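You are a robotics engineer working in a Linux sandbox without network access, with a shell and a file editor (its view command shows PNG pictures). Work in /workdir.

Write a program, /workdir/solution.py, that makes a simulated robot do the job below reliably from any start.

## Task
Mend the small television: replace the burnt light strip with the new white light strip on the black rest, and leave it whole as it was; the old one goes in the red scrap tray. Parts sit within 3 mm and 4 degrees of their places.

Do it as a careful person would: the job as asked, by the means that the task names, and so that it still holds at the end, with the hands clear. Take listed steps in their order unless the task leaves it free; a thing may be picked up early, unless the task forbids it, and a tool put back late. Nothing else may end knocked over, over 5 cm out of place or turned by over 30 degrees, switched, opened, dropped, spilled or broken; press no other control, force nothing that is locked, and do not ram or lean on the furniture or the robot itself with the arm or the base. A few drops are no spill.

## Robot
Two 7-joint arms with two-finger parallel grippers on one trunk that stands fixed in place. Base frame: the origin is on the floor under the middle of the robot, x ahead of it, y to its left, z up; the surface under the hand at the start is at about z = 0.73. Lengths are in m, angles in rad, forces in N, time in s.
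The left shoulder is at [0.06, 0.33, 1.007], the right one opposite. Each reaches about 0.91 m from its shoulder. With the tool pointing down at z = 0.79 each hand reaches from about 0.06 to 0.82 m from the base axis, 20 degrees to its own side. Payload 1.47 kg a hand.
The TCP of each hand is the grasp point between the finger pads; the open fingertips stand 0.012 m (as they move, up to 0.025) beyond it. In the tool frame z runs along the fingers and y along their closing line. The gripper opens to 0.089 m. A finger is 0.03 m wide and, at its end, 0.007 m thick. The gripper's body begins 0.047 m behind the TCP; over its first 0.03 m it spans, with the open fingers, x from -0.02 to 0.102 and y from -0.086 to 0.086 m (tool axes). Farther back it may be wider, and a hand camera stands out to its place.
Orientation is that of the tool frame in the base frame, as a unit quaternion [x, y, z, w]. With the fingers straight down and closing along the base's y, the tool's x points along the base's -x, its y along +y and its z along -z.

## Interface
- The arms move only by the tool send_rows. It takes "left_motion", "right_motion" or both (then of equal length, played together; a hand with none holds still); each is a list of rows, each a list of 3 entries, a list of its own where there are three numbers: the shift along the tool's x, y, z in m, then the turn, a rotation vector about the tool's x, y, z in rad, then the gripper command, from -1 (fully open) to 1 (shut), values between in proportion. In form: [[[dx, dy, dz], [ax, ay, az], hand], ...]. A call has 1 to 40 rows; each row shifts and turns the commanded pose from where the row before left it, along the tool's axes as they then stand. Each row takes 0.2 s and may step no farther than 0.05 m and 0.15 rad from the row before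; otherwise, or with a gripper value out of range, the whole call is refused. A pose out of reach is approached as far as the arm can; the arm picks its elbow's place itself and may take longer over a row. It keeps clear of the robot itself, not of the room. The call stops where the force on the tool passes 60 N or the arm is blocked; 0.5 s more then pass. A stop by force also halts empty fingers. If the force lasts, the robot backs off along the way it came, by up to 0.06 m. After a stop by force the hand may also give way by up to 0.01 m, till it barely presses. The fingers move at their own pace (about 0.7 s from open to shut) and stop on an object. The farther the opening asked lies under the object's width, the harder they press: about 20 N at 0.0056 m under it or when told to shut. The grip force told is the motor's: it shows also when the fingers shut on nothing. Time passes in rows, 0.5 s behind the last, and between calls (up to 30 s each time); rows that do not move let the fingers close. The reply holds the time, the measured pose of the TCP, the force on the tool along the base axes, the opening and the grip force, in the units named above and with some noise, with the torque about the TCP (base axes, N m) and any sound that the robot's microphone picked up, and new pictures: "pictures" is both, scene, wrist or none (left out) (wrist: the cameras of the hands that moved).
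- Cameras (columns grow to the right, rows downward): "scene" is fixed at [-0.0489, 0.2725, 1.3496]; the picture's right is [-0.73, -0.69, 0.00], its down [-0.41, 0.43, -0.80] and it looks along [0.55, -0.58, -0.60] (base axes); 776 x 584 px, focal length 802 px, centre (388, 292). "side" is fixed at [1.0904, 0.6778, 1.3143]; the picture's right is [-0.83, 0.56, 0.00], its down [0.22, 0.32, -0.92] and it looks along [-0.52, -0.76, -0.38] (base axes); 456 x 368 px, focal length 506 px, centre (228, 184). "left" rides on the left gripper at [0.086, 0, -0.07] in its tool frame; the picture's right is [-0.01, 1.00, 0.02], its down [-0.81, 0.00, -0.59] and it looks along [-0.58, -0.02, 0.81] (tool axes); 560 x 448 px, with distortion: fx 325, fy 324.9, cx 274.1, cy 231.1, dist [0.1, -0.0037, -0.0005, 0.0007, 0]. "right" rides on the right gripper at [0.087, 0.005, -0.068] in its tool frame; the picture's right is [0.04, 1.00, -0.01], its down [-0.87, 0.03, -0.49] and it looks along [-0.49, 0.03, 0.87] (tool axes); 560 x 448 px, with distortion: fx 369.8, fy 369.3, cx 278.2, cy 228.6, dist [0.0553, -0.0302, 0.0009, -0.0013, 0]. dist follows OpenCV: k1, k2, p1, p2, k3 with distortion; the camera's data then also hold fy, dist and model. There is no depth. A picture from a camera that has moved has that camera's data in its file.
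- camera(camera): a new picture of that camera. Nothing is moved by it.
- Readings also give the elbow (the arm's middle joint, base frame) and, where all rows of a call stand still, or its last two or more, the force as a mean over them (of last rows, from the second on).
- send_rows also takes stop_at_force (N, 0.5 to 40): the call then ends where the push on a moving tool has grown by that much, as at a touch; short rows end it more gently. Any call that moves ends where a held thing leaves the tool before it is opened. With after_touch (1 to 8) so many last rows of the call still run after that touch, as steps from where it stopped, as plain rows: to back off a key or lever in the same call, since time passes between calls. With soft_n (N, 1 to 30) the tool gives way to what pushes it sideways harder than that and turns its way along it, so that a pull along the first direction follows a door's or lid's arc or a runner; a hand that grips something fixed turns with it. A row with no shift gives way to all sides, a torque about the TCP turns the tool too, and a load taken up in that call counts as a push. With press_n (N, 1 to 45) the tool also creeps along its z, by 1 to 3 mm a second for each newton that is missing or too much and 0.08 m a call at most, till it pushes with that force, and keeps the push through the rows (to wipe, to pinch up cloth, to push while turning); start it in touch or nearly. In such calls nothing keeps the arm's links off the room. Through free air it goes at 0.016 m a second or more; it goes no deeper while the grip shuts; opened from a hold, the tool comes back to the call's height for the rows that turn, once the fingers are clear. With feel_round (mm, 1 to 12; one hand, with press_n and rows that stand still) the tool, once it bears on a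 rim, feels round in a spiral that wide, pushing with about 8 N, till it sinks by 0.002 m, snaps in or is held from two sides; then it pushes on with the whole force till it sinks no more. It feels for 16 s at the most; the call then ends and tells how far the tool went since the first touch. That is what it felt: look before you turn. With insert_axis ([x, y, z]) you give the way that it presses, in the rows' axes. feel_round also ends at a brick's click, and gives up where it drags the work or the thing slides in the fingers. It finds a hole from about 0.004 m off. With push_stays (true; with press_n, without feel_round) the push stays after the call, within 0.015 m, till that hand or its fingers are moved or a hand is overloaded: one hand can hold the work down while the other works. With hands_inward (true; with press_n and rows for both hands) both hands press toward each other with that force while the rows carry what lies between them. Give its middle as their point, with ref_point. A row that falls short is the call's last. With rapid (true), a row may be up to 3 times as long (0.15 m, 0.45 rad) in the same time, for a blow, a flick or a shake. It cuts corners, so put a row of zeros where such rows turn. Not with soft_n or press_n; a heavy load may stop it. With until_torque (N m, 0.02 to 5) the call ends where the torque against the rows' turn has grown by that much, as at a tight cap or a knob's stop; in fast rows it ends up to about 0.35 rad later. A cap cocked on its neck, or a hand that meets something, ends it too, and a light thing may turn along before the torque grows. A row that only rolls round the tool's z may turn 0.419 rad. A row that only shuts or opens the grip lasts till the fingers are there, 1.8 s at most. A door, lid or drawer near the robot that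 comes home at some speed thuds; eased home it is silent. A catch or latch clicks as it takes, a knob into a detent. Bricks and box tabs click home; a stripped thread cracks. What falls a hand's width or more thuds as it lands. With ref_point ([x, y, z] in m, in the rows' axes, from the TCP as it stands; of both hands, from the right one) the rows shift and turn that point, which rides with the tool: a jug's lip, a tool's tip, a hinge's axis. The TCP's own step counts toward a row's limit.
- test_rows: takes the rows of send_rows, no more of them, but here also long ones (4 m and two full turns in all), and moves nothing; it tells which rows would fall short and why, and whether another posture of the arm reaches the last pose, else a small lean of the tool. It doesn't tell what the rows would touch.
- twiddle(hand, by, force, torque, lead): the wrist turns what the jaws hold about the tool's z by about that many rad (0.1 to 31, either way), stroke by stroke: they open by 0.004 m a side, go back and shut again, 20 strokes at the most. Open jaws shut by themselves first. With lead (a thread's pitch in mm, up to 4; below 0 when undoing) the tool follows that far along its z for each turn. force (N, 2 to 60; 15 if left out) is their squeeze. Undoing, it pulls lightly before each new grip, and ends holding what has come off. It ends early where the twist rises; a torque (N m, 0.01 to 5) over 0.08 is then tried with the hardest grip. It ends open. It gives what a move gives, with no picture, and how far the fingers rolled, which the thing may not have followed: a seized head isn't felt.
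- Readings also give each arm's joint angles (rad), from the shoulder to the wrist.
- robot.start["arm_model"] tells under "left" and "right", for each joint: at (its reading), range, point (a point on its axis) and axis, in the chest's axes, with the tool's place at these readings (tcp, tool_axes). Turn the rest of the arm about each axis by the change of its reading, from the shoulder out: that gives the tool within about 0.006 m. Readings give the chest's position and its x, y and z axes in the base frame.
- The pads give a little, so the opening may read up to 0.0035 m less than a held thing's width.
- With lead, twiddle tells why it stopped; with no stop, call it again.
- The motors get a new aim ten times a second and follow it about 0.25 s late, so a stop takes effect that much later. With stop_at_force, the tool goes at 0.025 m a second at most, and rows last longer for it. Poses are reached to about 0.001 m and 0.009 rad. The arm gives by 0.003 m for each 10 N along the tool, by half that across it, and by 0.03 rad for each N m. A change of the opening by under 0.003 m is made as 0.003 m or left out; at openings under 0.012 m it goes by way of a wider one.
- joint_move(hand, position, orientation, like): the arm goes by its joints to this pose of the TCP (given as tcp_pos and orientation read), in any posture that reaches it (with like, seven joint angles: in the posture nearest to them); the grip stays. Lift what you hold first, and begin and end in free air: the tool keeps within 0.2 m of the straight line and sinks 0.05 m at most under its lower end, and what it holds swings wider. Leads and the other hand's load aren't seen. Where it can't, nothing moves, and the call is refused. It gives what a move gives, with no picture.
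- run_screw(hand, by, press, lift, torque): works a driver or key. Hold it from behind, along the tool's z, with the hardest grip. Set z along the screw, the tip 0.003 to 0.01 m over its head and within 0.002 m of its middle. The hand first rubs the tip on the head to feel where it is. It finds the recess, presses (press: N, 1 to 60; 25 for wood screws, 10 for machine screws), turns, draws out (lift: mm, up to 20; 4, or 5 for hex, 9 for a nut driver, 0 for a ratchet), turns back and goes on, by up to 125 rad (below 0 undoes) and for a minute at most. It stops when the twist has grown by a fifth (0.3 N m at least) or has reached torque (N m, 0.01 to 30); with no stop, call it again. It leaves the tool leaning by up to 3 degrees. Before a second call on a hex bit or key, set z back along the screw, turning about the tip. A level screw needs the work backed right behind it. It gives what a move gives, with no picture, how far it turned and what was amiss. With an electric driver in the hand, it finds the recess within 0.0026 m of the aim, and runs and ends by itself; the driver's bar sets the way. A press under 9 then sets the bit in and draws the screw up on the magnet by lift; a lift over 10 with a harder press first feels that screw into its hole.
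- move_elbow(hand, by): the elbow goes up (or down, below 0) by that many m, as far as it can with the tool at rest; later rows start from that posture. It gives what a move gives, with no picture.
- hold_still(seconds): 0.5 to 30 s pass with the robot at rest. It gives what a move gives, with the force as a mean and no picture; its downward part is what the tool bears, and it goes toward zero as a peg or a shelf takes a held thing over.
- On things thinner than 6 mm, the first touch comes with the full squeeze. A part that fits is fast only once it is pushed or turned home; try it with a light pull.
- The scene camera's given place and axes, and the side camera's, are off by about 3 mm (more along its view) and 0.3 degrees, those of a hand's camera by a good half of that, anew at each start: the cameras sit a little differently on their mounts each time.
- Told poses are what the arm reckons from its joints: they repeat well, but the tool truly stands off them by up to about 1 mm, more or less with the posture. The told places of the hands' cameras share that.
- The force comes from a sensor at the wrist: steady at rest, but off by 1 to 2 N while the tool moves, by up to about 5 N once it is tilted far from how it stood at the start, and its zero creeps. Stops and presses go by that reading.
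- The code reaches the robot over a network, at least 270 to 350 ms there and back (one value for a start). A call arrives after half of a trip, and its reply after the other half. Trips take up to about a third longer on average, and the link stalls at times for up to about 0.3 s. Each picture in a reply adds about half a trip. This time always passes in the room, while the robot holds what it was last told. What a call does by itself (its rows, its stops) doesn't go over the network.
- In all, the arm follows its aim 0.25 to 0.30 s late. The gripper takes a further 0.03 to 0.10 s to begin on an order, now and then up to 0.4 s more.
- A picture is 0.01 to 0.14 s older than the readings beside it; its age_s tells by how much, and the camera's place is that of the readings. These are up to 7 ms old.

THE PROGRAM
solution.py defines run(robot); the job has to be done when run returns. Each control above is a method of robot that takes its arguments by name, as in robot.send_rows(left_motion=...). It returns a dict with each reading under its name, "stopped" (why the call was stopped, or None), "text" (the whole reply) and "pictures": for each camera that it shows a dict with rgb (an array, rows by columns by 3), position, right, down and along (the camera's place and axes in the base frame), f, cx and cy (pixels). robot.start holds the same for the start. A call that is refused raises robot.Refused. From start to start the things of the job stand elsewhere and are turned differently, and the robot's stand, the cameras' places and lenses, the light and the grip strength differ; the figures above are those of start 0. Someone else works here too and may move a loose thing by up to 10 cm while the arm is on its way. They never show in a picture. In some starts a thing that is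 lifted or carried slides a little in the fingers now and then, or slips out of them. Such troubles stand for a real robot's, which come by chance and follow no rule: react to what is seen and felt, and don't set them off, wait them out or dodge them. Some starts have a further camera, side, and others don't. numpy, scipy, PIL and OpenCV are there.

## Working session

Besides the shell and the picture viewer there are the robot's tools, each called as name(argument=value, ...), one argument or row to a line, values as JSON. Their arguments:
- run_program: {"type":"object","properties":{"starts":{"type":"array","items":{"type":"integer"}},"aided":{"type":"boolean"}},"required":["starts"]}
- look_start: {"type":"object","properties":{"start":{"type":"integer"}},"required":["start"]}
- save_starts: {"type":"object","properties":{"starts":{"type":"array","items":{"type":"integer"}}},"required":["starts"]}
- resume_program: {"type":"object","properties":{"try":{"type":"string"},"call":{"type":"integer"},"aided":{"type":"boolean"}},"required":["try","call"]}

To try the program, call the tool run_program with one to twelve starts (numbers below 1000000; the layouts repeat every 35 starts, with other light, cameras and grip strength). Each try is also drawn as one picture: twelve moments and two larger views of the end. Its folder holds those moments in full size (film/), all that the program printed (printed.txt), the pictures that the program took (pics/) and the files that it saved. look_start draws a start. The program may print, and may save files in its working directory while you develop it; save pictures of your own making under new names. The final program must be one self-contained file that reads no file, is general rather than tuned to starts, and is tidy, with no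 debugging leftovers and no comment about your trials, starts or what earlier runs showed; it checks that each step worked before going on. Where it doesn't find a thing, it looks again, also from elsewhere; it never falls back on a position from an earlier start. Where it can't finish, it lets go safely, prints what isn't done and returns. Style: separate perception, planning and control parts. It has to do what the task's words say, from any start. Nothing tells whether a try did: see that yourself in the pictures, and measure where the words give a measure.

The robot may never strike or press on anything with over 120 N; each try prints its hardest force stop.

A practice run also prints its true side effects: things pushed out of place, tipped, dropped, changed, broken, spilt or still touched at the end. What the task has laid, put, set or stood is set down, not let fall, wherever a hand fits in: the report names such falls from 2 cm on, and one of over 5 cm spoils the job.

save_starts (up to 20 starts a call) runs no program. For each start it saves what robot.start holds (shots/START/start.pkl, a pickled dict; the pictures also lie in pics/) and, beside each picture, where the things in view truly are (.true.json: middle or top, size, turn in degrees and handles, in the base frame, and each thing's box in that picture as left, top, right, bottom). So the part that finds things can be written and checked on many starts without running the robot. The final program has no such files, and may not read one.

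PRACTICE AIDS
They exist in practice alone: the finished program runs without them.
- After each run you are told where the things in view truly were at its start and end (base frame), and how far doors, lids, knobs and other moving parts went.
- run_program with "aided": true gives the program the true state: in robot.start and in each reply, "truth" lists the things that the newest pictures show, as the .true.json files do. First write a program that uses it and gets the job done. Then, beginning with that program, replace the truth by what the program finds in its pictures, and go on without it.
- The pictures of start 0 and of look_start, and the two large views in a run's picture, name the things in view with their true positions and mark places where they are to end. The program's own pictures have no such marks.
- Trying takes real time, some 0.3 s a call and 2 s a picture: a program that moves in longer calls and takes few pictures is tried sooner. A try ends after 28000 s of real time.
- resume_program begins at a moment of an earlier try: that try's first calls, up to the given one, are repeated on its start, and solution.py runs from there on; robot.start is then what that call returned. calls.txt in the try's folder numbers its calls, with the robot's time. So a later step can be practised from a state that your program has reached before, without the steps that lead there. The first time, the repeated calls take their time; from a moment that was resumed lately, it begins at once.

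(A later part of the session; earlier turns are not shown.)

```bash
cd /workdir && wc -l src/*.py && cat build.py && cat src/10_geometry.py src/20_view.py
```

```text
  132 src/10_geometry.py
  230 src/20_view.py
  214 src/30_parts.py
  212 src/35_finding.py
  375 src/40_planning.py
  116 src/50_control.py
  269 src/60_skills.py
  218 src/70_job.py
 1766 total
"""build.py [final] | [resume RUN STEP [CALL]] [stop STEP] [extra FILE]"""
import sys,glob,re
a=sys.argv[1:]
s='\n\n\n'.join(open(f).read().strip('\n') for f in sorted(glob.glob('/workdir/src/*.py')))+'\n'
if 'final' not in a:
    res=None
    if 'resume' in a:
        i=a.index('resume'); run,step=a[i+1],int(a[i+2])
        call=int(a[i+3]) if len(a)>i+3 and a[i+3].isdigit() else min(int(re.findall(r'_(\d+)\.pkl',f)[0]) for f in glob.glob(f'/workdir/runs/{run}/state{step}_*.pkl'))
        res=(run,step,call); print(res)
    if 'extra' in a: s+=open(a[a.index('extra')+1]).read()
    s+=f"\nRESUME={res}\nSTOP={int(a[a.index('stop')+1]) if 'stop' in a else None}\n"+open('/workdir/dev/tail.py').read()
open('/workdir/solution.py','w').write(s)
import contextlib
import functools
import itertools
from dataclasses import dataclass

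import cv2
import numpy as np
from scipy import fft
from scipy.spatial import ConvexHull
from scipy.spatial.distance import cdist
from scipy.spatial.transform import Rotation

# =============================================================================
# Geometry: poses are 4 x 4 matrices, lengths are in m
# =============================================================================

X, Y, Z = np.eye(3)
HANDS = ("left", "right")
SIDE = {"left": 1.0, "right": -1.0}
OTHER = {"left": "right", "right": "left"}
FULL_OPENING = 0.0889
FINGER_HALF_WIDTH = 0.015


def pose_of(rotation, position):
    pose = np.eye(4)
    pose[:3, :3], pose[:3, 3] = rotation, position
    return pose


def shift(x=0.0, y=0.0, z=0.0):
    return pose_of(np.eye(3), (x, y, z))


def turn(axis, angle=1.0):
    return pose_of(cv2.Rodrigues(np.asarray(axis, float) * angle)[0], (0, 0, 0))


def inverse(pose):
    return pose_of(pose[:3, :3].T, -pose[:3, :3].T @ pose[:3, 3])


def apply(pose, points):
    return np.asarray(points) @ pose[:3, :3].T + pose[:3, 3]


def rotation_vector(rotation):
    return Rotation.from_matrix(rotation[:3, :3]).as_rotvec()


def yaw_of(pose):
    return np.arctan2(-pose[0, 1], pose[1, 1])


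def tilt_of(pose):
    return np.arccos(np.clip(pose[2, 2], -1, 1))


def level(position, yaw):
    return shift(*position) @ turn(Z, yaw)


def unit(vectors):
    return vectors / np.maximum(np.linalg.norm(vectors, axis=-1, keepdims=True), 1e-12)


def difference(pose, other):
    """Distance and angle between two poses."""
    return (np.linalg.norm(pose[:3, 3] - other[:3, 3]),
            np.linalg.norm(rotation_vector(inverse(pose) @ other)))


def facing(pose, like):
    """Of the two alike-looking poses of a symmetric part, the one turned most like `like`."""
    return pose if pose[:3, 1] @ like[:3, 1] >= 0 else pose @ turn(Z, np.pi)


def raised(pose, height):
    return shift(z=height) @ pose


def between(pose, other, share):
    turned = pose @ turn(rotation_vector(inverse(pose) @ other), share)
    return pose_of(turned[:3, :3], (1 - share) * pose[:3, 3] + share * other[:3, 3])


def steps_between(pose, other, count):
    return [between(pose, other, share) for share in np.linspace(0, 1, count + 1)]


def box_corners(xs, ys, zs):
    return np.array(list(itertools.product(xs, ys, zs)), float)


def box_surface(box, spacing):
    """Points all over the faces of an (xs, ys, zs) box."""
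    points = box_corners(*(np.linspace(low, high, int((high - low) / spacing) + 2) for low, high in box))
    return points[np.isclose(points[:, :, None], np.array(box)).any((1, 2))]


def grown(box, margin):
    return np.array(box) + (-margin, margin)


def tip_length(opening):
    """How far the fingertips stand beyond the TCP; they swing on 55 mm links."""
    return np.sqrt(0.055 ** 2 - (opening / 2 - 0.009) ** 2) - 0.030


def hand_boxes(opening):
    """A hand's shape in the tool frame as (xs, ys, zs) boxes: six for the fingers, then camera and body."""
    pad, tip, half = opening / 2, tip_length(opening), FINGER_HALF_WIDTH
    fingers = [((-half, half), sorted((side * pad, side * (pad + thickness))), zs) for side in (1, -1)
               for thickness, zs in ((0.007, (tip - 0.018, tip)), (0.015, (tip - 0.04, tip - 0.018)),
                                     (0.042, (-0.077, tip - 0.04)))]
    return fingers + [((0.055, 0.115), (-0.028, 0.028), (-0.11, -0.05)), ((0.04, 0.1), (-0.02, 0.02), (-0.17, -0.11)),
                      ((-0.06, 0.04), (-0.065, 0.065), (-0.18, -0.077)), ((-0.02, 0.02), (-0.05, 0.05), (-0.077, -0.047))]


@functools.lru_cache
def hand_points(opening, spacing):
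    return np.vstack([box_surface(box, spacing) for box in hand_boxes(opening)])


def downward(yaw, lean=0.0):
    """A tool that points down, leaning about its closing line; a positive lean lifts the camera's side."""
    return turn(Z, yaw) @ turn(Y, np.pi + lean)


class Trouble(Exception):
    """A step can't be done, or it didn't work."""


# =============================================================================
# Perception
# =============================================================================

class View:
    """One picture with its camera; a hand's picture also knows the tool's pose and opening."""

    def __init__(self, picture, tool=None, opening=None, mount_error=np.eye(4)):
        self.rgb = np.asarray(picture["rgb"], np.float32)
        self.tool, self.opening = tool, opening
        axes = np.column_stack([picture[key] for key in ("right", "down", "along")])
        self.camera = pose_of(Rotation.from_matrix(axes).as_matrix(), picture["position"])
        self.focal = np.array([picture["f"], picture.get("fy", picture["f"])], float)
        self.centre = np.array([picture["cx"], picture["cy"]], float) - 0.5
        self.distortion = np.array(picture.get("dist", np.zeros(5)), float)
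        self.open_area = np.zeros(self.rgb.shape[:2], np.uint8)
        self.open_area[4:-4, 4:-4] = 1
        self._channels = {}
        if tool is not None:
            self.camera = tool @ mount_error @ inverse(tool) @ self.camera
            for box in hand_boxes(opening)[:6]:
                self.hide(apply(tool, box_corners(*grown(box, 0.001))))

    @property
    def eye(self):
        return self.camera[:3, 3]

    def project(self, points, camera=None):
        """Pixels of points; those well outside the field of view land far off the picture."""
        local = apply(inverse(self.camera if camera is None else camera), points)
        depth = np.maximum(local[..., 2], 1e-3)
        x, y = np.clip(local[..., 0] / depth, -5, 5), np.clip(local[..., 1] / depth, -5, 5)
        k1, k2, p1, p2, k3 = self.distortion
        r2 = np.minimum(x * x + y * y, 1.7)
        radial = 1 + r2 * (k1 + r2 * (k2 + r2 * k3))
        bent = np.stack([x * radial + 2 * p1 * x * y + p2 * (r2 + 2 * x * x),
                         y * radial + 2 * p2 * x * y + p1 * (r2 + 2 * y * y)], -1)
        return bent * self.focal + self.centre

    def on_plane(self, pixel, height):
        """The point at this height that a pixel shows."""
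        bent = ((np.asarray(pixel, float) - self.centre) / self.focal).reshape(1, 1, 2)
        straight = cv2.undistortPoints(bent, np.eye(3), self.distortion).ravel()
        ray = self.camera[:3, :3] @ np.append(straight, 1.0)
        return self.eye + ray * (height - self.eye[2]) / ray[2]

    def hide(self, corners):
        """Leave out of all measurements what a convex body covers."""
        hull = cv2.convexHull(np.rint(self.project(corners)).astype(np.int32))
        cv2.fillConvexPoly(self.open_area, hull, 0)

    def hide_balls(self, balls):
        depths = apply(inverse(self.camera), balls[:, :3])[:, 2]
        for pixel, radius, depth in zip(self.project(balls[:, :3]), balls[:, 3], depths):
            if depth > radius:
                cv2.circle(self.open_area, np.rint(pixel).astype(int).tolist(), int(self.focal[0] * radius / depth), 0, -1)

    def frames(self, points, camera=None, border=12):
        """Whether all the points lie inside the picture."""
        pixels = self.project(points, camera)
        return bool(np.all((pixels > border) & (pixels < np.array(self.open_area.shape[::-1]) - border)))

    def shows(self, pixels):
        rows, columns = self.open_area.shape
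        return self.open_area[np.clip(np.rint(pixels[..., 1]), 0, rows - 1).astype(int),
                              np.clip(np.rint(pixels[..., 0]), 0, columns - 1).astype(int)] > 0

    def channel(self, weights):
        """A mix of the logarithms of red, green and blue, so that the exposure drops out of its steps."""
        if weights not in self._channels:
            self._channels[weights] = np.log(self.rgb + 20) @ np.float32(weights)
        return self._channels[weights]


def sample(image, pixels):
    flat = pixels.reshape(len(pixels), -1, 2).astype(np.float32)
    values = cv2.remap(image, flat, None, cv2.INTER_LINEAR, borderMode=cv2.BORDER_REPLICATE)
    return values.reshape(pixels.shape[:-1] + image.shape[2:])


BRIGHTNESS, REDNESS, BLUENESS = (0.3, 0.4, 0.3), (1.0, -1.0, 0.0), (-1.0, 0.0, 1.0)


@dataclass
class Edges:
    """Points on a part's edges, with the edge's direction and the side on which the channel is higher."""
    points: np.ndarray
    tangents: np.ndarray
    uphill: np.ndarray

    def __add__(self, other):
        return Edges(*(np.vstack(pair) for pair in zip(vars(self).values(), vars(other).values())))

    def __getitem__(self, chosen):
        return Edges(self.points[chosen], self.tangents[chosen], self.uphill[chosen])

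    def moved(self, pose):
        return Edges(apply(pose, self.points), self.tangents @ pose[:3, :3].T, self.uphill @ pose[:3, :3].T)


NO_EDGES = Edges(*np.zeros((3, 0, 3)))


def circle(middle, radius, count=10):
    """A level circle round a dark spot."""
    angles = np.arange(count) * 2 * np.pi / count
    outward = np.column_stack([np.cos(angles), np.sin(angles), np.zeros(count)])
    return Edges(middle + radius * outward, np.cross(Z, outward), outward)


def line(start, end, uphill, spacing):
    start, end = np.array(start, float), np.array(end, float)
    count = max(2, round(np.linalg.norm(end - start) / spacing))
    points = np.linspace(start, end, count + 2)[1:-1]
    return Edges(points, np.tile(unit(end - start), (count, 1)), np.tile(uphill, (count, 1)).astype(float))


@dataclass
class Matches:
    """Where one view shows a model's edge points, and which of them it could have shown."""
    view: View
    edges: Edges
    pixels: np.ndarray
    normals: np.ndarray
    expected: Edges


def match_edges(view, edges, pose, weights, reach, least_step=0.02):
    """Look across each edge, `reach` pixels to either side, for a step of the right sign."""
    placed = edges.moved(pose)
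    pixels = view.project(placed.points)
    along = unit(view.project(placed.points + 1e-3 * placed.tangents) - pixels)
    normals = along[:, ::-1] * (1, -1)
    normals *= np.sign(np.sum(normals * (view.project(placed.points + 1e-3 * placed.uphill) - pixels), 1))[:, None]
    seen = view.shows(pixels) & view.shows(pixels + reach * normals) & view.shows(pixels - reach * normals)
    edges, pixels, along, normals = edges[seen], pixels[seen], along[seen], normals[seen]
    if not seen.any():
        return Matches(view, edges, pixels, normals, edges)
    offsets = np.arange(-reach - 1.5, reach + 1.6, 0.5)
    grid = (pixels[:, None, None] + offsets[None, :, None, None] * normals[:, None, None]
            + np.arange(-2, 3)[None, None, :, None] * along[:, None, None])
    colours = sample(view.rgb, grid).mean(2)
    ahead, behind, offsets = colours[:, 4:], colours[:, :-4], offsets[2:-2]
    steps = np.log((ahead + 20) / (behind + 20)) @ weights
    is_peak = (steps[:, 1:-1] >= steps[:, :-2]) & (steps[:, 1:-1] >= steps[:, 2:])
    merit = np.sqrt(np.maximum(steps[:, 1:-1], 0)) * is_peak * np.exp(-0.5 * (offsets[1:-1] / reach) ** 2)
    index, best = np.arange(len(pixels)), merit.argmax(1) + 1
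    # The step's middle is taken in plain intensities: logarithms would draw it to the dark side.
    mix = weights / (ahead[index, best] + behind[index, best] + 40)
    slopes = np.einsum("nkc,nc->nk", ahead - behind, mix) * (np.abs(offsets - offsets[best, None]) <= 1.5)
    slopes = np.maximum(slopes - 0.5 * slopes.max(1, keepdims=True), 1e-9)
    found = pixels + normals * (slopes @ offsets / slopes.sum(1))[:, None]
    good = (merit.max(1) > 0) & (steps[index, best] > least_step)
    return Matches(view, edges[good], found[good], normals[good], edges)


def robust_solve(residuals, freedom, prior, tolerance):
    """Gauss-Newton on pixel residuals, with each unknown held near `prior` by its `freedom`."""
    values = np.zeros(len(freedom))
    start = residuals(values)
    jacobian = np.column_stack([(residuals(1e-5 * axis) - start) / 1e-5 for axis in np.eye(len(freedom))])
    stiffness = 1 / np.maximum(freedom, 1e-7) ** 2
    errors = start
    for width in tolerance * np.array([3, 2, 1.5, 1, 1, 1]):
        weighted = jacobian.T / (1 + (errors / width) ** 2) ** 2
        values = np.linalg.solve(weighted @ jacobian + np.diag(stiffness), stiffness * prior - weighted @ start)
        errors = start + jacobian @ values
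    return values, errors


def nudge(values):
    """A small shift, turn and growth as one matrix."""
    return shift(*values[:3]) @ turn(values[3:6]) @ np.diag([1 + values[6]] * 3 + [1])


def pixel_errors(matches, pose):
    return np.concatenate([np.sum((m.view.project(apply(pose, m.edges.points)) - m.pixels) * m.normals, 1)
                           for m in matches])


def finger_outline():
    """The outline of the open fingertips as the hand's own camera sees it, in the tool frame."""
    pad, tip, back, front = FULL_OPENING / 2, 0.0106, -0.0152, 0.0144
    edges = NO_EDGES
    for side in (1, -1):
        inner, outer = side * pad, side * (pad + 0.0071)
        edges += line((-0.011, inner, tip), (0.011, inner, tip), -side * Y, 0.0015)
        edges += line((back, inner, tip - 0.005), (back, inner, tip - 0.022), -side * Y, 0.0015)
        edges += line((front, inner + side * 0.002, tip), (front, outer - side * 0.0006, tip), Z, 0.0007)
        edges += line((0.015, outer, tip - 0.004), (0.015, outer, tip - 0.014), side * Y, 0.0015)
    return edges


def measure_mount_error(pictures, tools):
    """How a hand's camera sits off its told place, from where it sees its own open fingers."""
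    views = [View(picture) for picture in pictures]
    for view, tool in zip(views, tools):
        view.camera = inverse(tool) @ view.camera
    best, best_share = np.eye(4), 0.0
    for depth in (0.0, -0.005, 0.005):
        pose = shift(-0.6 * depth, 0, 0.8 * depth)
        for reach in (14, 8, 4, 2):
            matches = [match_edges(view, finger_outline(), pose, BRIGHTNESS, reach, 0.1) for view in views]
            step, errors = robust_solve(lambda values: pixel_errors(matches, pose @ shift(*values)),
                                        np.full(3, 0.01), np.zeros(3), reach / 3)
            pose = pose @ shift(*step)
        share = np.sum(np.abs(errors) < 0.7) / max(1, sum(len(m.expected.points) for m in matches))
        if share > best_share:
            best, best_share = inverse(pose), share
    return best, best_share


class TopView:
    """A level grid on which pictures are laid out as if seen from straight above."""

    def __init__(self, middle, radius, cell):
        self.cell = cell
        self.xs, self.ys = (middle[i] + np.arange(-radius, radius, cell) for i in (0, 1))

    def pixels(self, view, plane):
        """Pixels of the grid's points; `plane` is the pose of the grid."""
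        xs, ys = np.meshgrid(self.xs, self.ys, indexing="ij")
        return view.project(apply(plane, np.stack([xs, ys, np.zeros_like(xs)], -1)))

    def cells(self, points):
        index = np.rint((np.asarray(points)[..., :2] - (self.xs[0], self.ys[0])) / self.cell).astype(int)
        index = np.clip(index, 0, (len(self.xs) - 1, len(self.ys) - 1))
        return index[..., 0], index[..., 1]
```

```bash
cd /workdir && cat src/30_parts.py
```

```text
# --- What the parts look like. Sizes are nominal; one measured factor scales them all. ---

def rectangle(half, uphill_inward, spacing, middle=(0, 0, 0)):
    """The four sides of a level rectangle, each with its outward direction."""
    for across, along in ((X, Y), (Y, X)):
        for outward in (across, -across):
            mid, reach = middle + outward * np.append(half, 0), along * np.append(half, 0)
            yield line(mid - reach, mid + reach, -outward if uphill_inward else outward, spacing), outward


def wall_angle(edges, wall_normal, depth, eye):
    """Under what angle an eye sees the wall below each edge point; negative where it is hidden."""
    sight = eye - edges.points
    return depth * (sight @ wall_normal) / np.sum(sight ** 2, 1)


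def typical(views, points, weights):
    """The median of a channel over those points that the views show; NaN if they show none."""
    values = []
    for view in views:
        pixels = view.project(points)
        values.extend(sample(view.channel(weights), pixels)[view.shows(pixels)])
    return np.median(values) if values else np.nan


class Part:
    """A part's long axis is its y; `pose` is where it was last known to be."""
    channel = BRIGHTNESS
    search_cell = 0.0025
    least_support = 40
    pose = None

    def __init__(self, name, scale, half, heights):
        self.name, self.scale = name, scale
        self.half = scale * np.array(half)
        self.bottom, self.top = scale * np.array(heights)

    def edges(self, eye=None):
        """The edges to be seen from `eye`, which is given in the part's frame."""
        raise NotImplementedError

    def plausible(self, views, pose):
        """Whether the colours at this pose are the part's."""
        return True

    def box(self):
        return (-self.half[0], self.half[0]), (-self.half[1], self.half[1]), (self.bottom, self.top)

    def blocks(self):
        """The boxes that a hand has to stay out of."""
        return [self.box()]

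    def covers(self, points, margin=0.0):
        """Whether points lie within the part's outline, as seen from above."""
        return bool(np.all(np.abs(apply(inverse(self.pose), points)[..., :2]) < self.half + margin))

    def corners(self, pose=None, margin=0.0):
        xs, ys, zs = self.box()
        return apply(self.pose if pose is None else pose, box_corners(*grown((xs, ys), margin), zs))


class Hollow(Part):
    """A floor with a rim round it; the origin is in the middle, level with the rim's top."""

    def __init__(self, name, scale, half, height, rim, depth):
        super().__init__(name, scale, half, (-height, 0.0))
        self.rim, self.depth = scale * rim, scale * depth

    def blocks(self):
        (xs, ys, zs), (x, y) = self.box(), self.half - self.rim
        return [(xs, ys, (zs[0], -self.depth)), ((xs[0], -x), ys, zs), ((x, xs[1]), ys, zs),
                (xs, (ys[0], -y), zs), (xs, (y, ys[1]), zs)]


class Panel(Hollow):
    """A sheet in a bright frame; when it is home, its top lies `seat_height` above the case's rim."""

    def __init__(self, name, scale, half, height, rim, depth, side_height, seat_height, dark):
        super().__init__(name, scale, half, height, rim, depth)
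        self.side_height, self.seat_height, self.dark = scale * side_height, scale * seat_height, dark
        self.grip_width = self.rim

    def edges(self, eye=None):
        found = NO_EDGES
        for half, sign, depth in ((self.half, 1, self.side_height), (self.half - self.rim, -1, self.depth)):
            for side, outward in rectangle(half, sign > 0, 0.005):
                if eye is not None:    # a wall seen as a sliver would blur the edge above it
                    angle = wall_angle(side, sign * outward, depth, eye)
                    side = side[(angle < 0.001) | (angle > 0.012)]
                found += side
        return found

    def plausible(self, views, pose):
        ring = sum((side for side, _ in rectangle(self.half - self.rim / 2, True, 0.02)), NO_EDGES).points
        rim, sheet = (typical(views, apply(pose, points), BRIGHTNESS) for points in (ring, 0.55 * ring))
        return np.isnan(rim - sheet) or (rim - sheet > 0.35) == self.dark


def screen_part(scale):
    return Panel("screen", scale, (0.0837, 0.1327), height=0.029, rim=0.0137, depth=0.009,
                 side_height=0.029, seat_height=0.023, dark=True)


def diffuser_part(scale):
    return Panel("diffuser", scale, (0.080, 0.129), height=0.017, rim=0.009, depth=0.010,
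                 side_height=0.012, seat_height=0.012, dark=False)


class Strip(Part):
    """A light strip; the origin is in the middle of the board's upper face."""
    search_cell = 0.0015
    least_support = 22
    PADS = (-0.066, -0.022, 0.022, 0.066)
    LENSES = (-0.09, 0.0, 0.09)

    def __init__(self, scale, burnt):
        super().__init__("burnt strip" if burnt else "new strip", scale, (0.009, 0.110), (-0.002, 0.0077))
        self.burnt, self.grip_width = burnt, scale * 0.015
        self.outline_shows = True    # not so for a white board over the case's white floor

    def pads(self):
        size, spots = self.scale * np.array([0.00355, 0.00448]), self.scale * np.array(self.PADS)
        return sum((side for y in spots for side, _ in rectangle(size, False, 0.0025, y * Y)), NO_EDGES)

    def edges(self, eye=None):
        found, lenses = self.pads(), self.scale * np.array(self.LENSES)
        if not self.burnt:
            found = sum((circle(y * Y + self.top * Z, 0.00195 * self.scale) for y in lenses), found)
        if self.outline_shows:
            outline = sum((side for side, _ in rectangle(self.half, not self.burnt, 0.004)), NO_EDGES)
            found += outline[np.abs(outline.points[:, 1:2] - lenses).min(1) > 0.012]
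        return found

    def board_redness(self, views, pose):
        return typical(views, apply(pose, self.scale * box_corners((-0.0065, 0.0065), self.PADS, (0,))), REDNESS)

    def plausible(self, views, pose):
        pads = typical(views, apply(pose, self.scale * box_corners((0,), self.PADS, (0,))), REDNESS)
        redder = pads - self.board_redness(views, pose)
        return redder < 0.05 if self.burnt else redder > 0.05


class Post(Part):
    """A support post, a cylinder with a pointed top; the origin is in the middle of its foot."""
    channel = BLUENESS
    least_support = 16

    def __init__(self, scale):
        super().__init__("post", scale, (0.007, 0.007), (0.0, 0.0184))
        self.grip_width = scale * 0.014
        rings = ((0.007, 0.0), (0.007, 0.013), (0.001, 0.0184))
        self.skin = scale * np.vstack([circle(height * Z, radius, 36).points for radius, height in rings])

    def edges(self, eye=None):
        middle = self.skin.mean(0)
        sight, *across = np.linalg.svd([middle - eye])[2]
        rays = self.skin - eye
        flat = 1000 * (rays @ np.transpose(across)) / (rays @ sight)[:, None]
        corners = self.skin[cv2.convexHull(flat.astype(np.float32), returnPoints=False).ravel()]
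        following = np.roll(corners, 1, 0)
        points = (corners + following) / 2
        return Edges(points, unit(following - corners), unit(middle - points))


class Case(Hollow):
    """The open case, with a seat for a strip on either side (-1, 1) and a pin at either end of each."""
    search_cell = 0.002

    def __init__(self, scale):
        super().__init__("case", scale, (0.080, 0.129), height=0.038, rim=0.004, depth=0.026)
        self.strip = Strip(scale, burnt=False)
        self.filled_seats = (-1, 1)

    def seat(self, side):
        return shift(side * 0.038 * self.scale, 0, -self.strip.bottom - self.depth)

    def pin(self, side, end):
        """Where a post's foot is when the post is home."""
        return self.seat(side) @ shift(y=end * 0.045 * self.scale)

    def edges(self, eye=None):
        found = sum((self.strip.pads().moved(self.seat(side)) for side in self.filled_seats), NO_EDGES)
        for side, outward in rectangle(self.half - self.rim, True, 0.005):
            if eye is not None and wall_angle(side, -outward, 1.0, eye)[0] > 0:
                side = side.moved(shift(z=-0.002 * self.scale))    # the white lining ends below the rim
            found += side
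        return found

    def plausible(self, views, pose):
        return not self.filled_seats or any(self.strip.plausible(views, pose @ self.seat(side))
                                            for side in self.filled_seats)


class Tray(Hollow):
    channel = REDNESS
    least_support = 25

    def __init__(self, scale):
        super().__init__("scrap tray", scale, (0.035, 0.130), height=0.022, rim=0.003, depth=0.018)

    def edges(self, eye=None):
        found = NO_EDGES
        for side, outward in rectangle(self.half, True, 0.006):
            if eye is not None:
                wall_shows = wall_angle(side, outward, 1.0, eye)[0] > 0
                side = side.moved(shift(z=self.bottom + 0.0015 if wall_shows else -0.0015))
            found += side
        return found

    def plausible(self, views, pose):
        floor = box_corners((-0.02, 0.02), np.linspace(-0.1, 0.1, 6), (-self.depth / 2,))
        return typical(views, apply(pose, floor), REDNESS) > 0.4
```

```bash
cd /workdir && cat src/35_finding.py
```

```text
# --- Finding a part: a coarse search over a plane, then a fit of its edges in the pictures. ---

# What a fit may change: shifts along and turns about the part's axes, and its size.
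LEVEL_AT_HEIGHT = np.array([1, 1, 0, 0, 0, 8, 0])
LEVEL = np.array([1, 1, 1, 0, 0, 8, 0])
ANY_POSE = np.array([1, 1, 1, 8, 8, 8, 0])
ANY_HEIGHT = np.array([0, 0, 1, 0, 0, 0, 0])
ANY_SIZE = np.array([0, 0, 0, 0, 0, 0, 8])


@dataclass
class Sighting:
    pose: np.ndarray
    growth: float    # size relative to the model
    support: int     # edge points that the pictures confirm
    share: float     # ... as a share of those in view, along or across the part, whichever is less


def fit(part, views, guess, freedom, slack=0.005):
    """Refine a pose that is at most about `slack` off."""
    pose, total = guess, np.zeros(7)
    for fraction in (1, 0.7, 0.45, 0.25, 0.1, 0):
        matches, reaches = [], []
        for view in views:
            pixels_per_metre = view.focal[0] / np.linalg.norm(view.eye - pose[:3, 3])
            reaches.append(np.clip(round(fraction * slack * pixels_per_metre), 3, 30))
            edges = part.edges(apply(np.linalg.inv(pose), view.eye))
            matches.append(match_edges(view, edges, pose, part.channel, reaches[-1]))
        if sum(len(m.pixels) for m in matches) < 10:
            return Sighting(guess, 1.0, 0, 0.0)
        step, errors = robust_solve(lambda values: pixel_errors(matches, pose @ nudge(values)),
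                                    freedom * slack / 2, -total, max(reaches) / 2.5)
        pose, total = pose @ nudge(step), total + step
    confirmed = sum((m.edges for m in matches), NO_EDGES)[np.abs(errors) < 1.2]
    found, expected = (np.bincount(np.abs(edges.tangents[:, 1]) > 0.5, minlength=2)
                       for edges in (confirmed, sum((m.expected for m in matches), NO_EDGES)))
    growth = np.linalg.norm(pose[:3, 0])
    return Sighting(pose_of(pose[:3, :3] / growth, pose[:3, 3]), growth, found.sum(), np.min(found / np.maximum(expected, 6)))


def slope_field(part, views, grid, plane):
    """Directions in which the part's channel rises on a plane, as complex numbers of at most unit size."""
    field, count = 0j, 0.0
    for view in views:
        pixels = grid.pixels(view, plane)
        image = cv2.GaussianBlur(sample(view.channel(part.channel), pixels), (0, 0), 0.9)
        seen = cv2.erode(view.shows(pixels).astype(np.uint8), np.ones((5, 5)))
        along_x, along_y = np.gradient(image)
        slope = along_x + 1j * along_y
        field, count = field + seen * slope / (np.abs(slope) + 0.04), count + seen
    return (field / np.sqrt(np.maximum(count, 1))).astype(np.complex64)


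def search(part, views, plane, radius, yaw_range=np.pi / 2, count=3):
    """The likeliest poses, with scores, within `radius` of a plane's origin and `yaw_range` of its axes."""
    grid = TopView((0, 0), radius + np.linalg.norm(part.half) + 0.005, part.search_cell)
    size = (fft.next_fast_len(len(grid.xs)),) * 2
    spectrum = fft.fft2(slope_field(part, views, grid, plane), size)
    near = np.hypot(grid.xs[:, None], grid.ys) <= radius
    edges, peaks = part.edges(), []
    for yaw in np.arange(-yaw_range, yaw_range, np.radians(1.5)):
        turned, pattern = edges.moved(turn(Z, yaw)), np.zeros(size, np.complex64)
        cells = np.rint(turned.points[:, :2] / grid.cell).astype(int)
        np.add.at(pattern, tuple(cells.T), turned.uphill[:, 0] + 1j * turned.uphill[:, 1])
        scores = fft.ifft2(spectrum * np.conj(fft.fft2(pattern))).real[:len(near), :len(near)] * near
        i, j = np.unravel_index(scores.argmax(), scores.shape)
        peaks.append((scores[i, j] / len(cells), plane @ level((grid.xs[i], grid.ys[j], 0), yaw)))
    distinct = []
    for score, pose in sorted(peaks, key=lambda peak: -peak[0]):
        gaps = [difference(pose, other) for _, other in distinct]
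        if len(distinct) < count and all(distance > 0.008 or angle > 0.1 for distance, angle in gaps):
            distinct.append((score, pose))
    return distinct


def best_sighting(part, views, guesses, freedom, slack=0.005, least_share=0.6):
    """The best supported fit that looks like the part, or None."""
    def merit(sighting):
        return sighting.support * sighting.share

    sightings = [fit(part, views, guess, freedom, slack) for guess in guesses]
    if sightings and max(sightings, key=merit).share < 0.85:    # a fit may have caught on a neighbouring edge
        guess = guesses[np.argmax([merit(sighting) for sighting in sightings])]
        sightings += [fit(part, views, guess @ shift(*slack * way), freedom, 0.7 * slack) for way in (X, -X, Y, -Y)]
    return max((s for s in sightings if s.share >= least_share and s.support >= part.least_support
                and part.plausible(views, s.pose)), key=merit, default=None)


def spot_screen(view, plane, radius):
    """The screen as it would be if it lay in `plane`, whatever its size; None if the view doesn't show it."""
    peaks = []
    for scale in (0.88, 0.92, 0.96, 1.0, 1.04, 1.08, 1.12):
        part = screen_part(scale)
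        part.search_cell = 0.005
        peaks += [(score, pose, part) for score, pose in search(part, [view], plane, radius, count=1)]
    _, guess, part = max(peaks, key=lambda peak: peak[0])
    sighting = best_sighting(part, [view], [guess], LEVEL_AT_HEIGHT + ANY_SIZE, 0.008)
    if sighting:
        sighting.growth *= part.scale
    return sighting


def measure_screen(views, near):
    """The screen's pose and size, from where the lines of sight of two views to its middle meet."""
    sightings = [spot_screen(view, near, 0.15) for view in views]
    if not all(sightings):
        return None
    rays = [s.pose[:3, 3] - view.eye for s, view in zip(sightings, views)]
    stretch = np.linalg.lstsq(np.column_stack([rays[0], -rays[1]]), views[1].eye - views[0].eye, rcond=None)[0][0]
    scale = sightings[0].growth * stretch
    guess = pose_of(sightings[0].pose[:3, :3], views[0].eye + stretch * rays[0])
    sighting = best_sighting(screen_part(scale), views, [guess], LEVEL + ANY_SIZE)
    if sighting:
        sighting.growth *= scale
    return sighting


def blue_spots(view, case, height):
    """Where, at this height, the blue things inside the case would stand."""
    floor = apply(case.pose, box_corners(*grown(case.box()[:2], -0.006), (-case.depth, -0.008)))
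    inside = np.zeros_like(view.open_area)
    cv2.fillConvexPoly(inside, cv2.convexHull(np.rint(view.project(floor)).astype(np.int32)), 1)
    inside = (inside & view.open_area) > 0
    if not inside.any():
        return []
    blueness = cv2.blur(view.channel(BLUENESS), (3, 3))
    blue = inside & (blueness > np.median(blueness[inside]) + 0.2)
    _, _, stats, middles = cv2.connectedComponentsWithStats(blue.astype(np.uint8))
    return [view.on_plane(middle, height) for middle, stat in zip(middles[1:], stats[1:]) if stat[-1] > 80]


class Bench:
    """What is known of the work place: the table's height, the bare parts of its mat, and the parts."""

    def __init__(self, screen_pose, scale):
        self.screen, self.diffuser, self.case = screen_part(scale), diffuser_part(scale), Case(scale)
        self.old_strip, self.new_strip, self.tray = Strip(scale, True), Strip(scale, False), Tray(scale)
        self.posts = {(side, end): Post(scale) for side in (-1, 1) for end in (-1, 1)}
        self.screen.pose = screen_pose
        self.case.pose = raised(screen_pose, -self.screen.seat_height)
        self.in_set = [self.case, self.screen]    # the parts that move when the case moves
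        self.table = self.case.pose[2, 3] + self.case.bottom
        self.grid = TopView(screen_pose[:2, 3], 0.7, 0.005)
        self.bare_mat = np.zeros((len(self.grid.xs), len(self.grid.ys)), bool)

    def placed_parts(self):
        parts = self.screen, self.diffuser, self.case, self.old_strip, self.new_strip, self.tray, *self.posts.values()
        return [part for part in parts if part.pose is not None]

    def note(self, part, pose):
        """Record where a part was seen. The case, or a panel on it, also tells where the rest of the set is."""
        if part in self.in_set and isinstance(part, Hollow):
            change = self.on_table(part, pose) @ inverse(self.on_table(part, part.pose))
            for other in self.in_set:
                other.pose = change @ other.pose
        part.pose = pose

    def put_in_set(self, part, place):
        part.pose = self.case.pose @ place
        if part not in self.in_set:
            self.in_set.append(part)

    def take_from_set(self, part):
        if part in self.in_set:
            self.in_set.remove(part)

    def on_table(self, part, pose):
        return level((*pose[:2, 3], self.table - part.bottom), yaw_of(pose))

    def fallen(self, part):
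        """Where a part that has left the fingers is likely to lie."""
        if part in self.in_set:
            return part.pose
        floors = [self.table]
        for other in (self.case, self.screen, self.diffuser, self.tray):
            if other is not part and other.pose is not None and other.covers(part.pose[:3, 3]):
                floors.append(other.pose[2, 3] - (0.0 if isinstance(part, Panel) else other.depth))
        return level((*part.pose[:2, 3], min(part.pose[2, 3], max(floors) - part.bottom)), yaw_of(part.pose))

    def guesses(self, part, views, near, radius):
        """Rough poses of what looks like the part, within a radius and at the heights where it may lie."""
        if isinstance(part, Post):
            floor = self.case.pose[2, 3] - self.case.depth
            others = [post.pose[:2, 3] for post in self.posts.values() if post is not part]
            return [level((*spot[:2], floor), yaw_of(near)) for spot in blue_spots(views[0], self.case, floor + part.top / 2)
                    if cdist([spot[:2]], others).min() > 0.01]
        heights = [near[2, 3]]
        if part not in self.in_set and part is not self.tray:
            lying = self.table - part.bottom
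            heights += [height for height in (lying + 0.005, lying + 0.03) if abs(height - near[2, 3]) > 0.01]
        return [pose for height in heights
                for _, pose in search(part, views, level((*near[:2, 3], height), yaw_of(near)), radius)]

    def map_mat(self, views):
        """Mark where any of the views shows the blue of the mat that lies round the set."""
        places = np.stack(np.meshgrid(self.grid.xs, self.grid.ys, [0.0], indexing="ij"), -1)[:, :, 0]
        outside = (np.abs(apply(inverse(self.case.pose), places)[..., :2]) - self.case.half).max(-1)
        bare = np.zeros_like(self.bare_mat)
        for view in views:
            pixels = self.grid.pixels(view, shift(z=self.table))
            red, green, blue = np.log(sample(cv2.blur(view.rgb, (3, 3)), pixels) + 6).transpose(2, 0, 1)
            hue, seen = np.stack([blue - red, green - red], -1), view.shows(pixels)
            ring = hue[seen & (outside > 0.02) & (outside < 0.2) & (hue[..., 0] > 0.15)]
            if len(ring) > 200:
                usual = np.median(ring, 0)
                bare |= seen & (np.linalg.norm(hue - usual, axis=-1) < 0.05 + 0.3 * usual[0])
        bare = cv2.morphologyEx(bare.astype(np.uint8), cv2.MORPH_CLOSE, np.ones((2, 2)))
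        _, labels, stats, _ = cv2.connectedComponentsWithStats(cv2.morphologyEx(bare, cv2.MORPH_OPEN, np.ones((5, 5))))
        near_set = np.unique(labels[outside < 0.15])
        self.bare_mat = np.isin(labels, near_set[near_set > 0])
```

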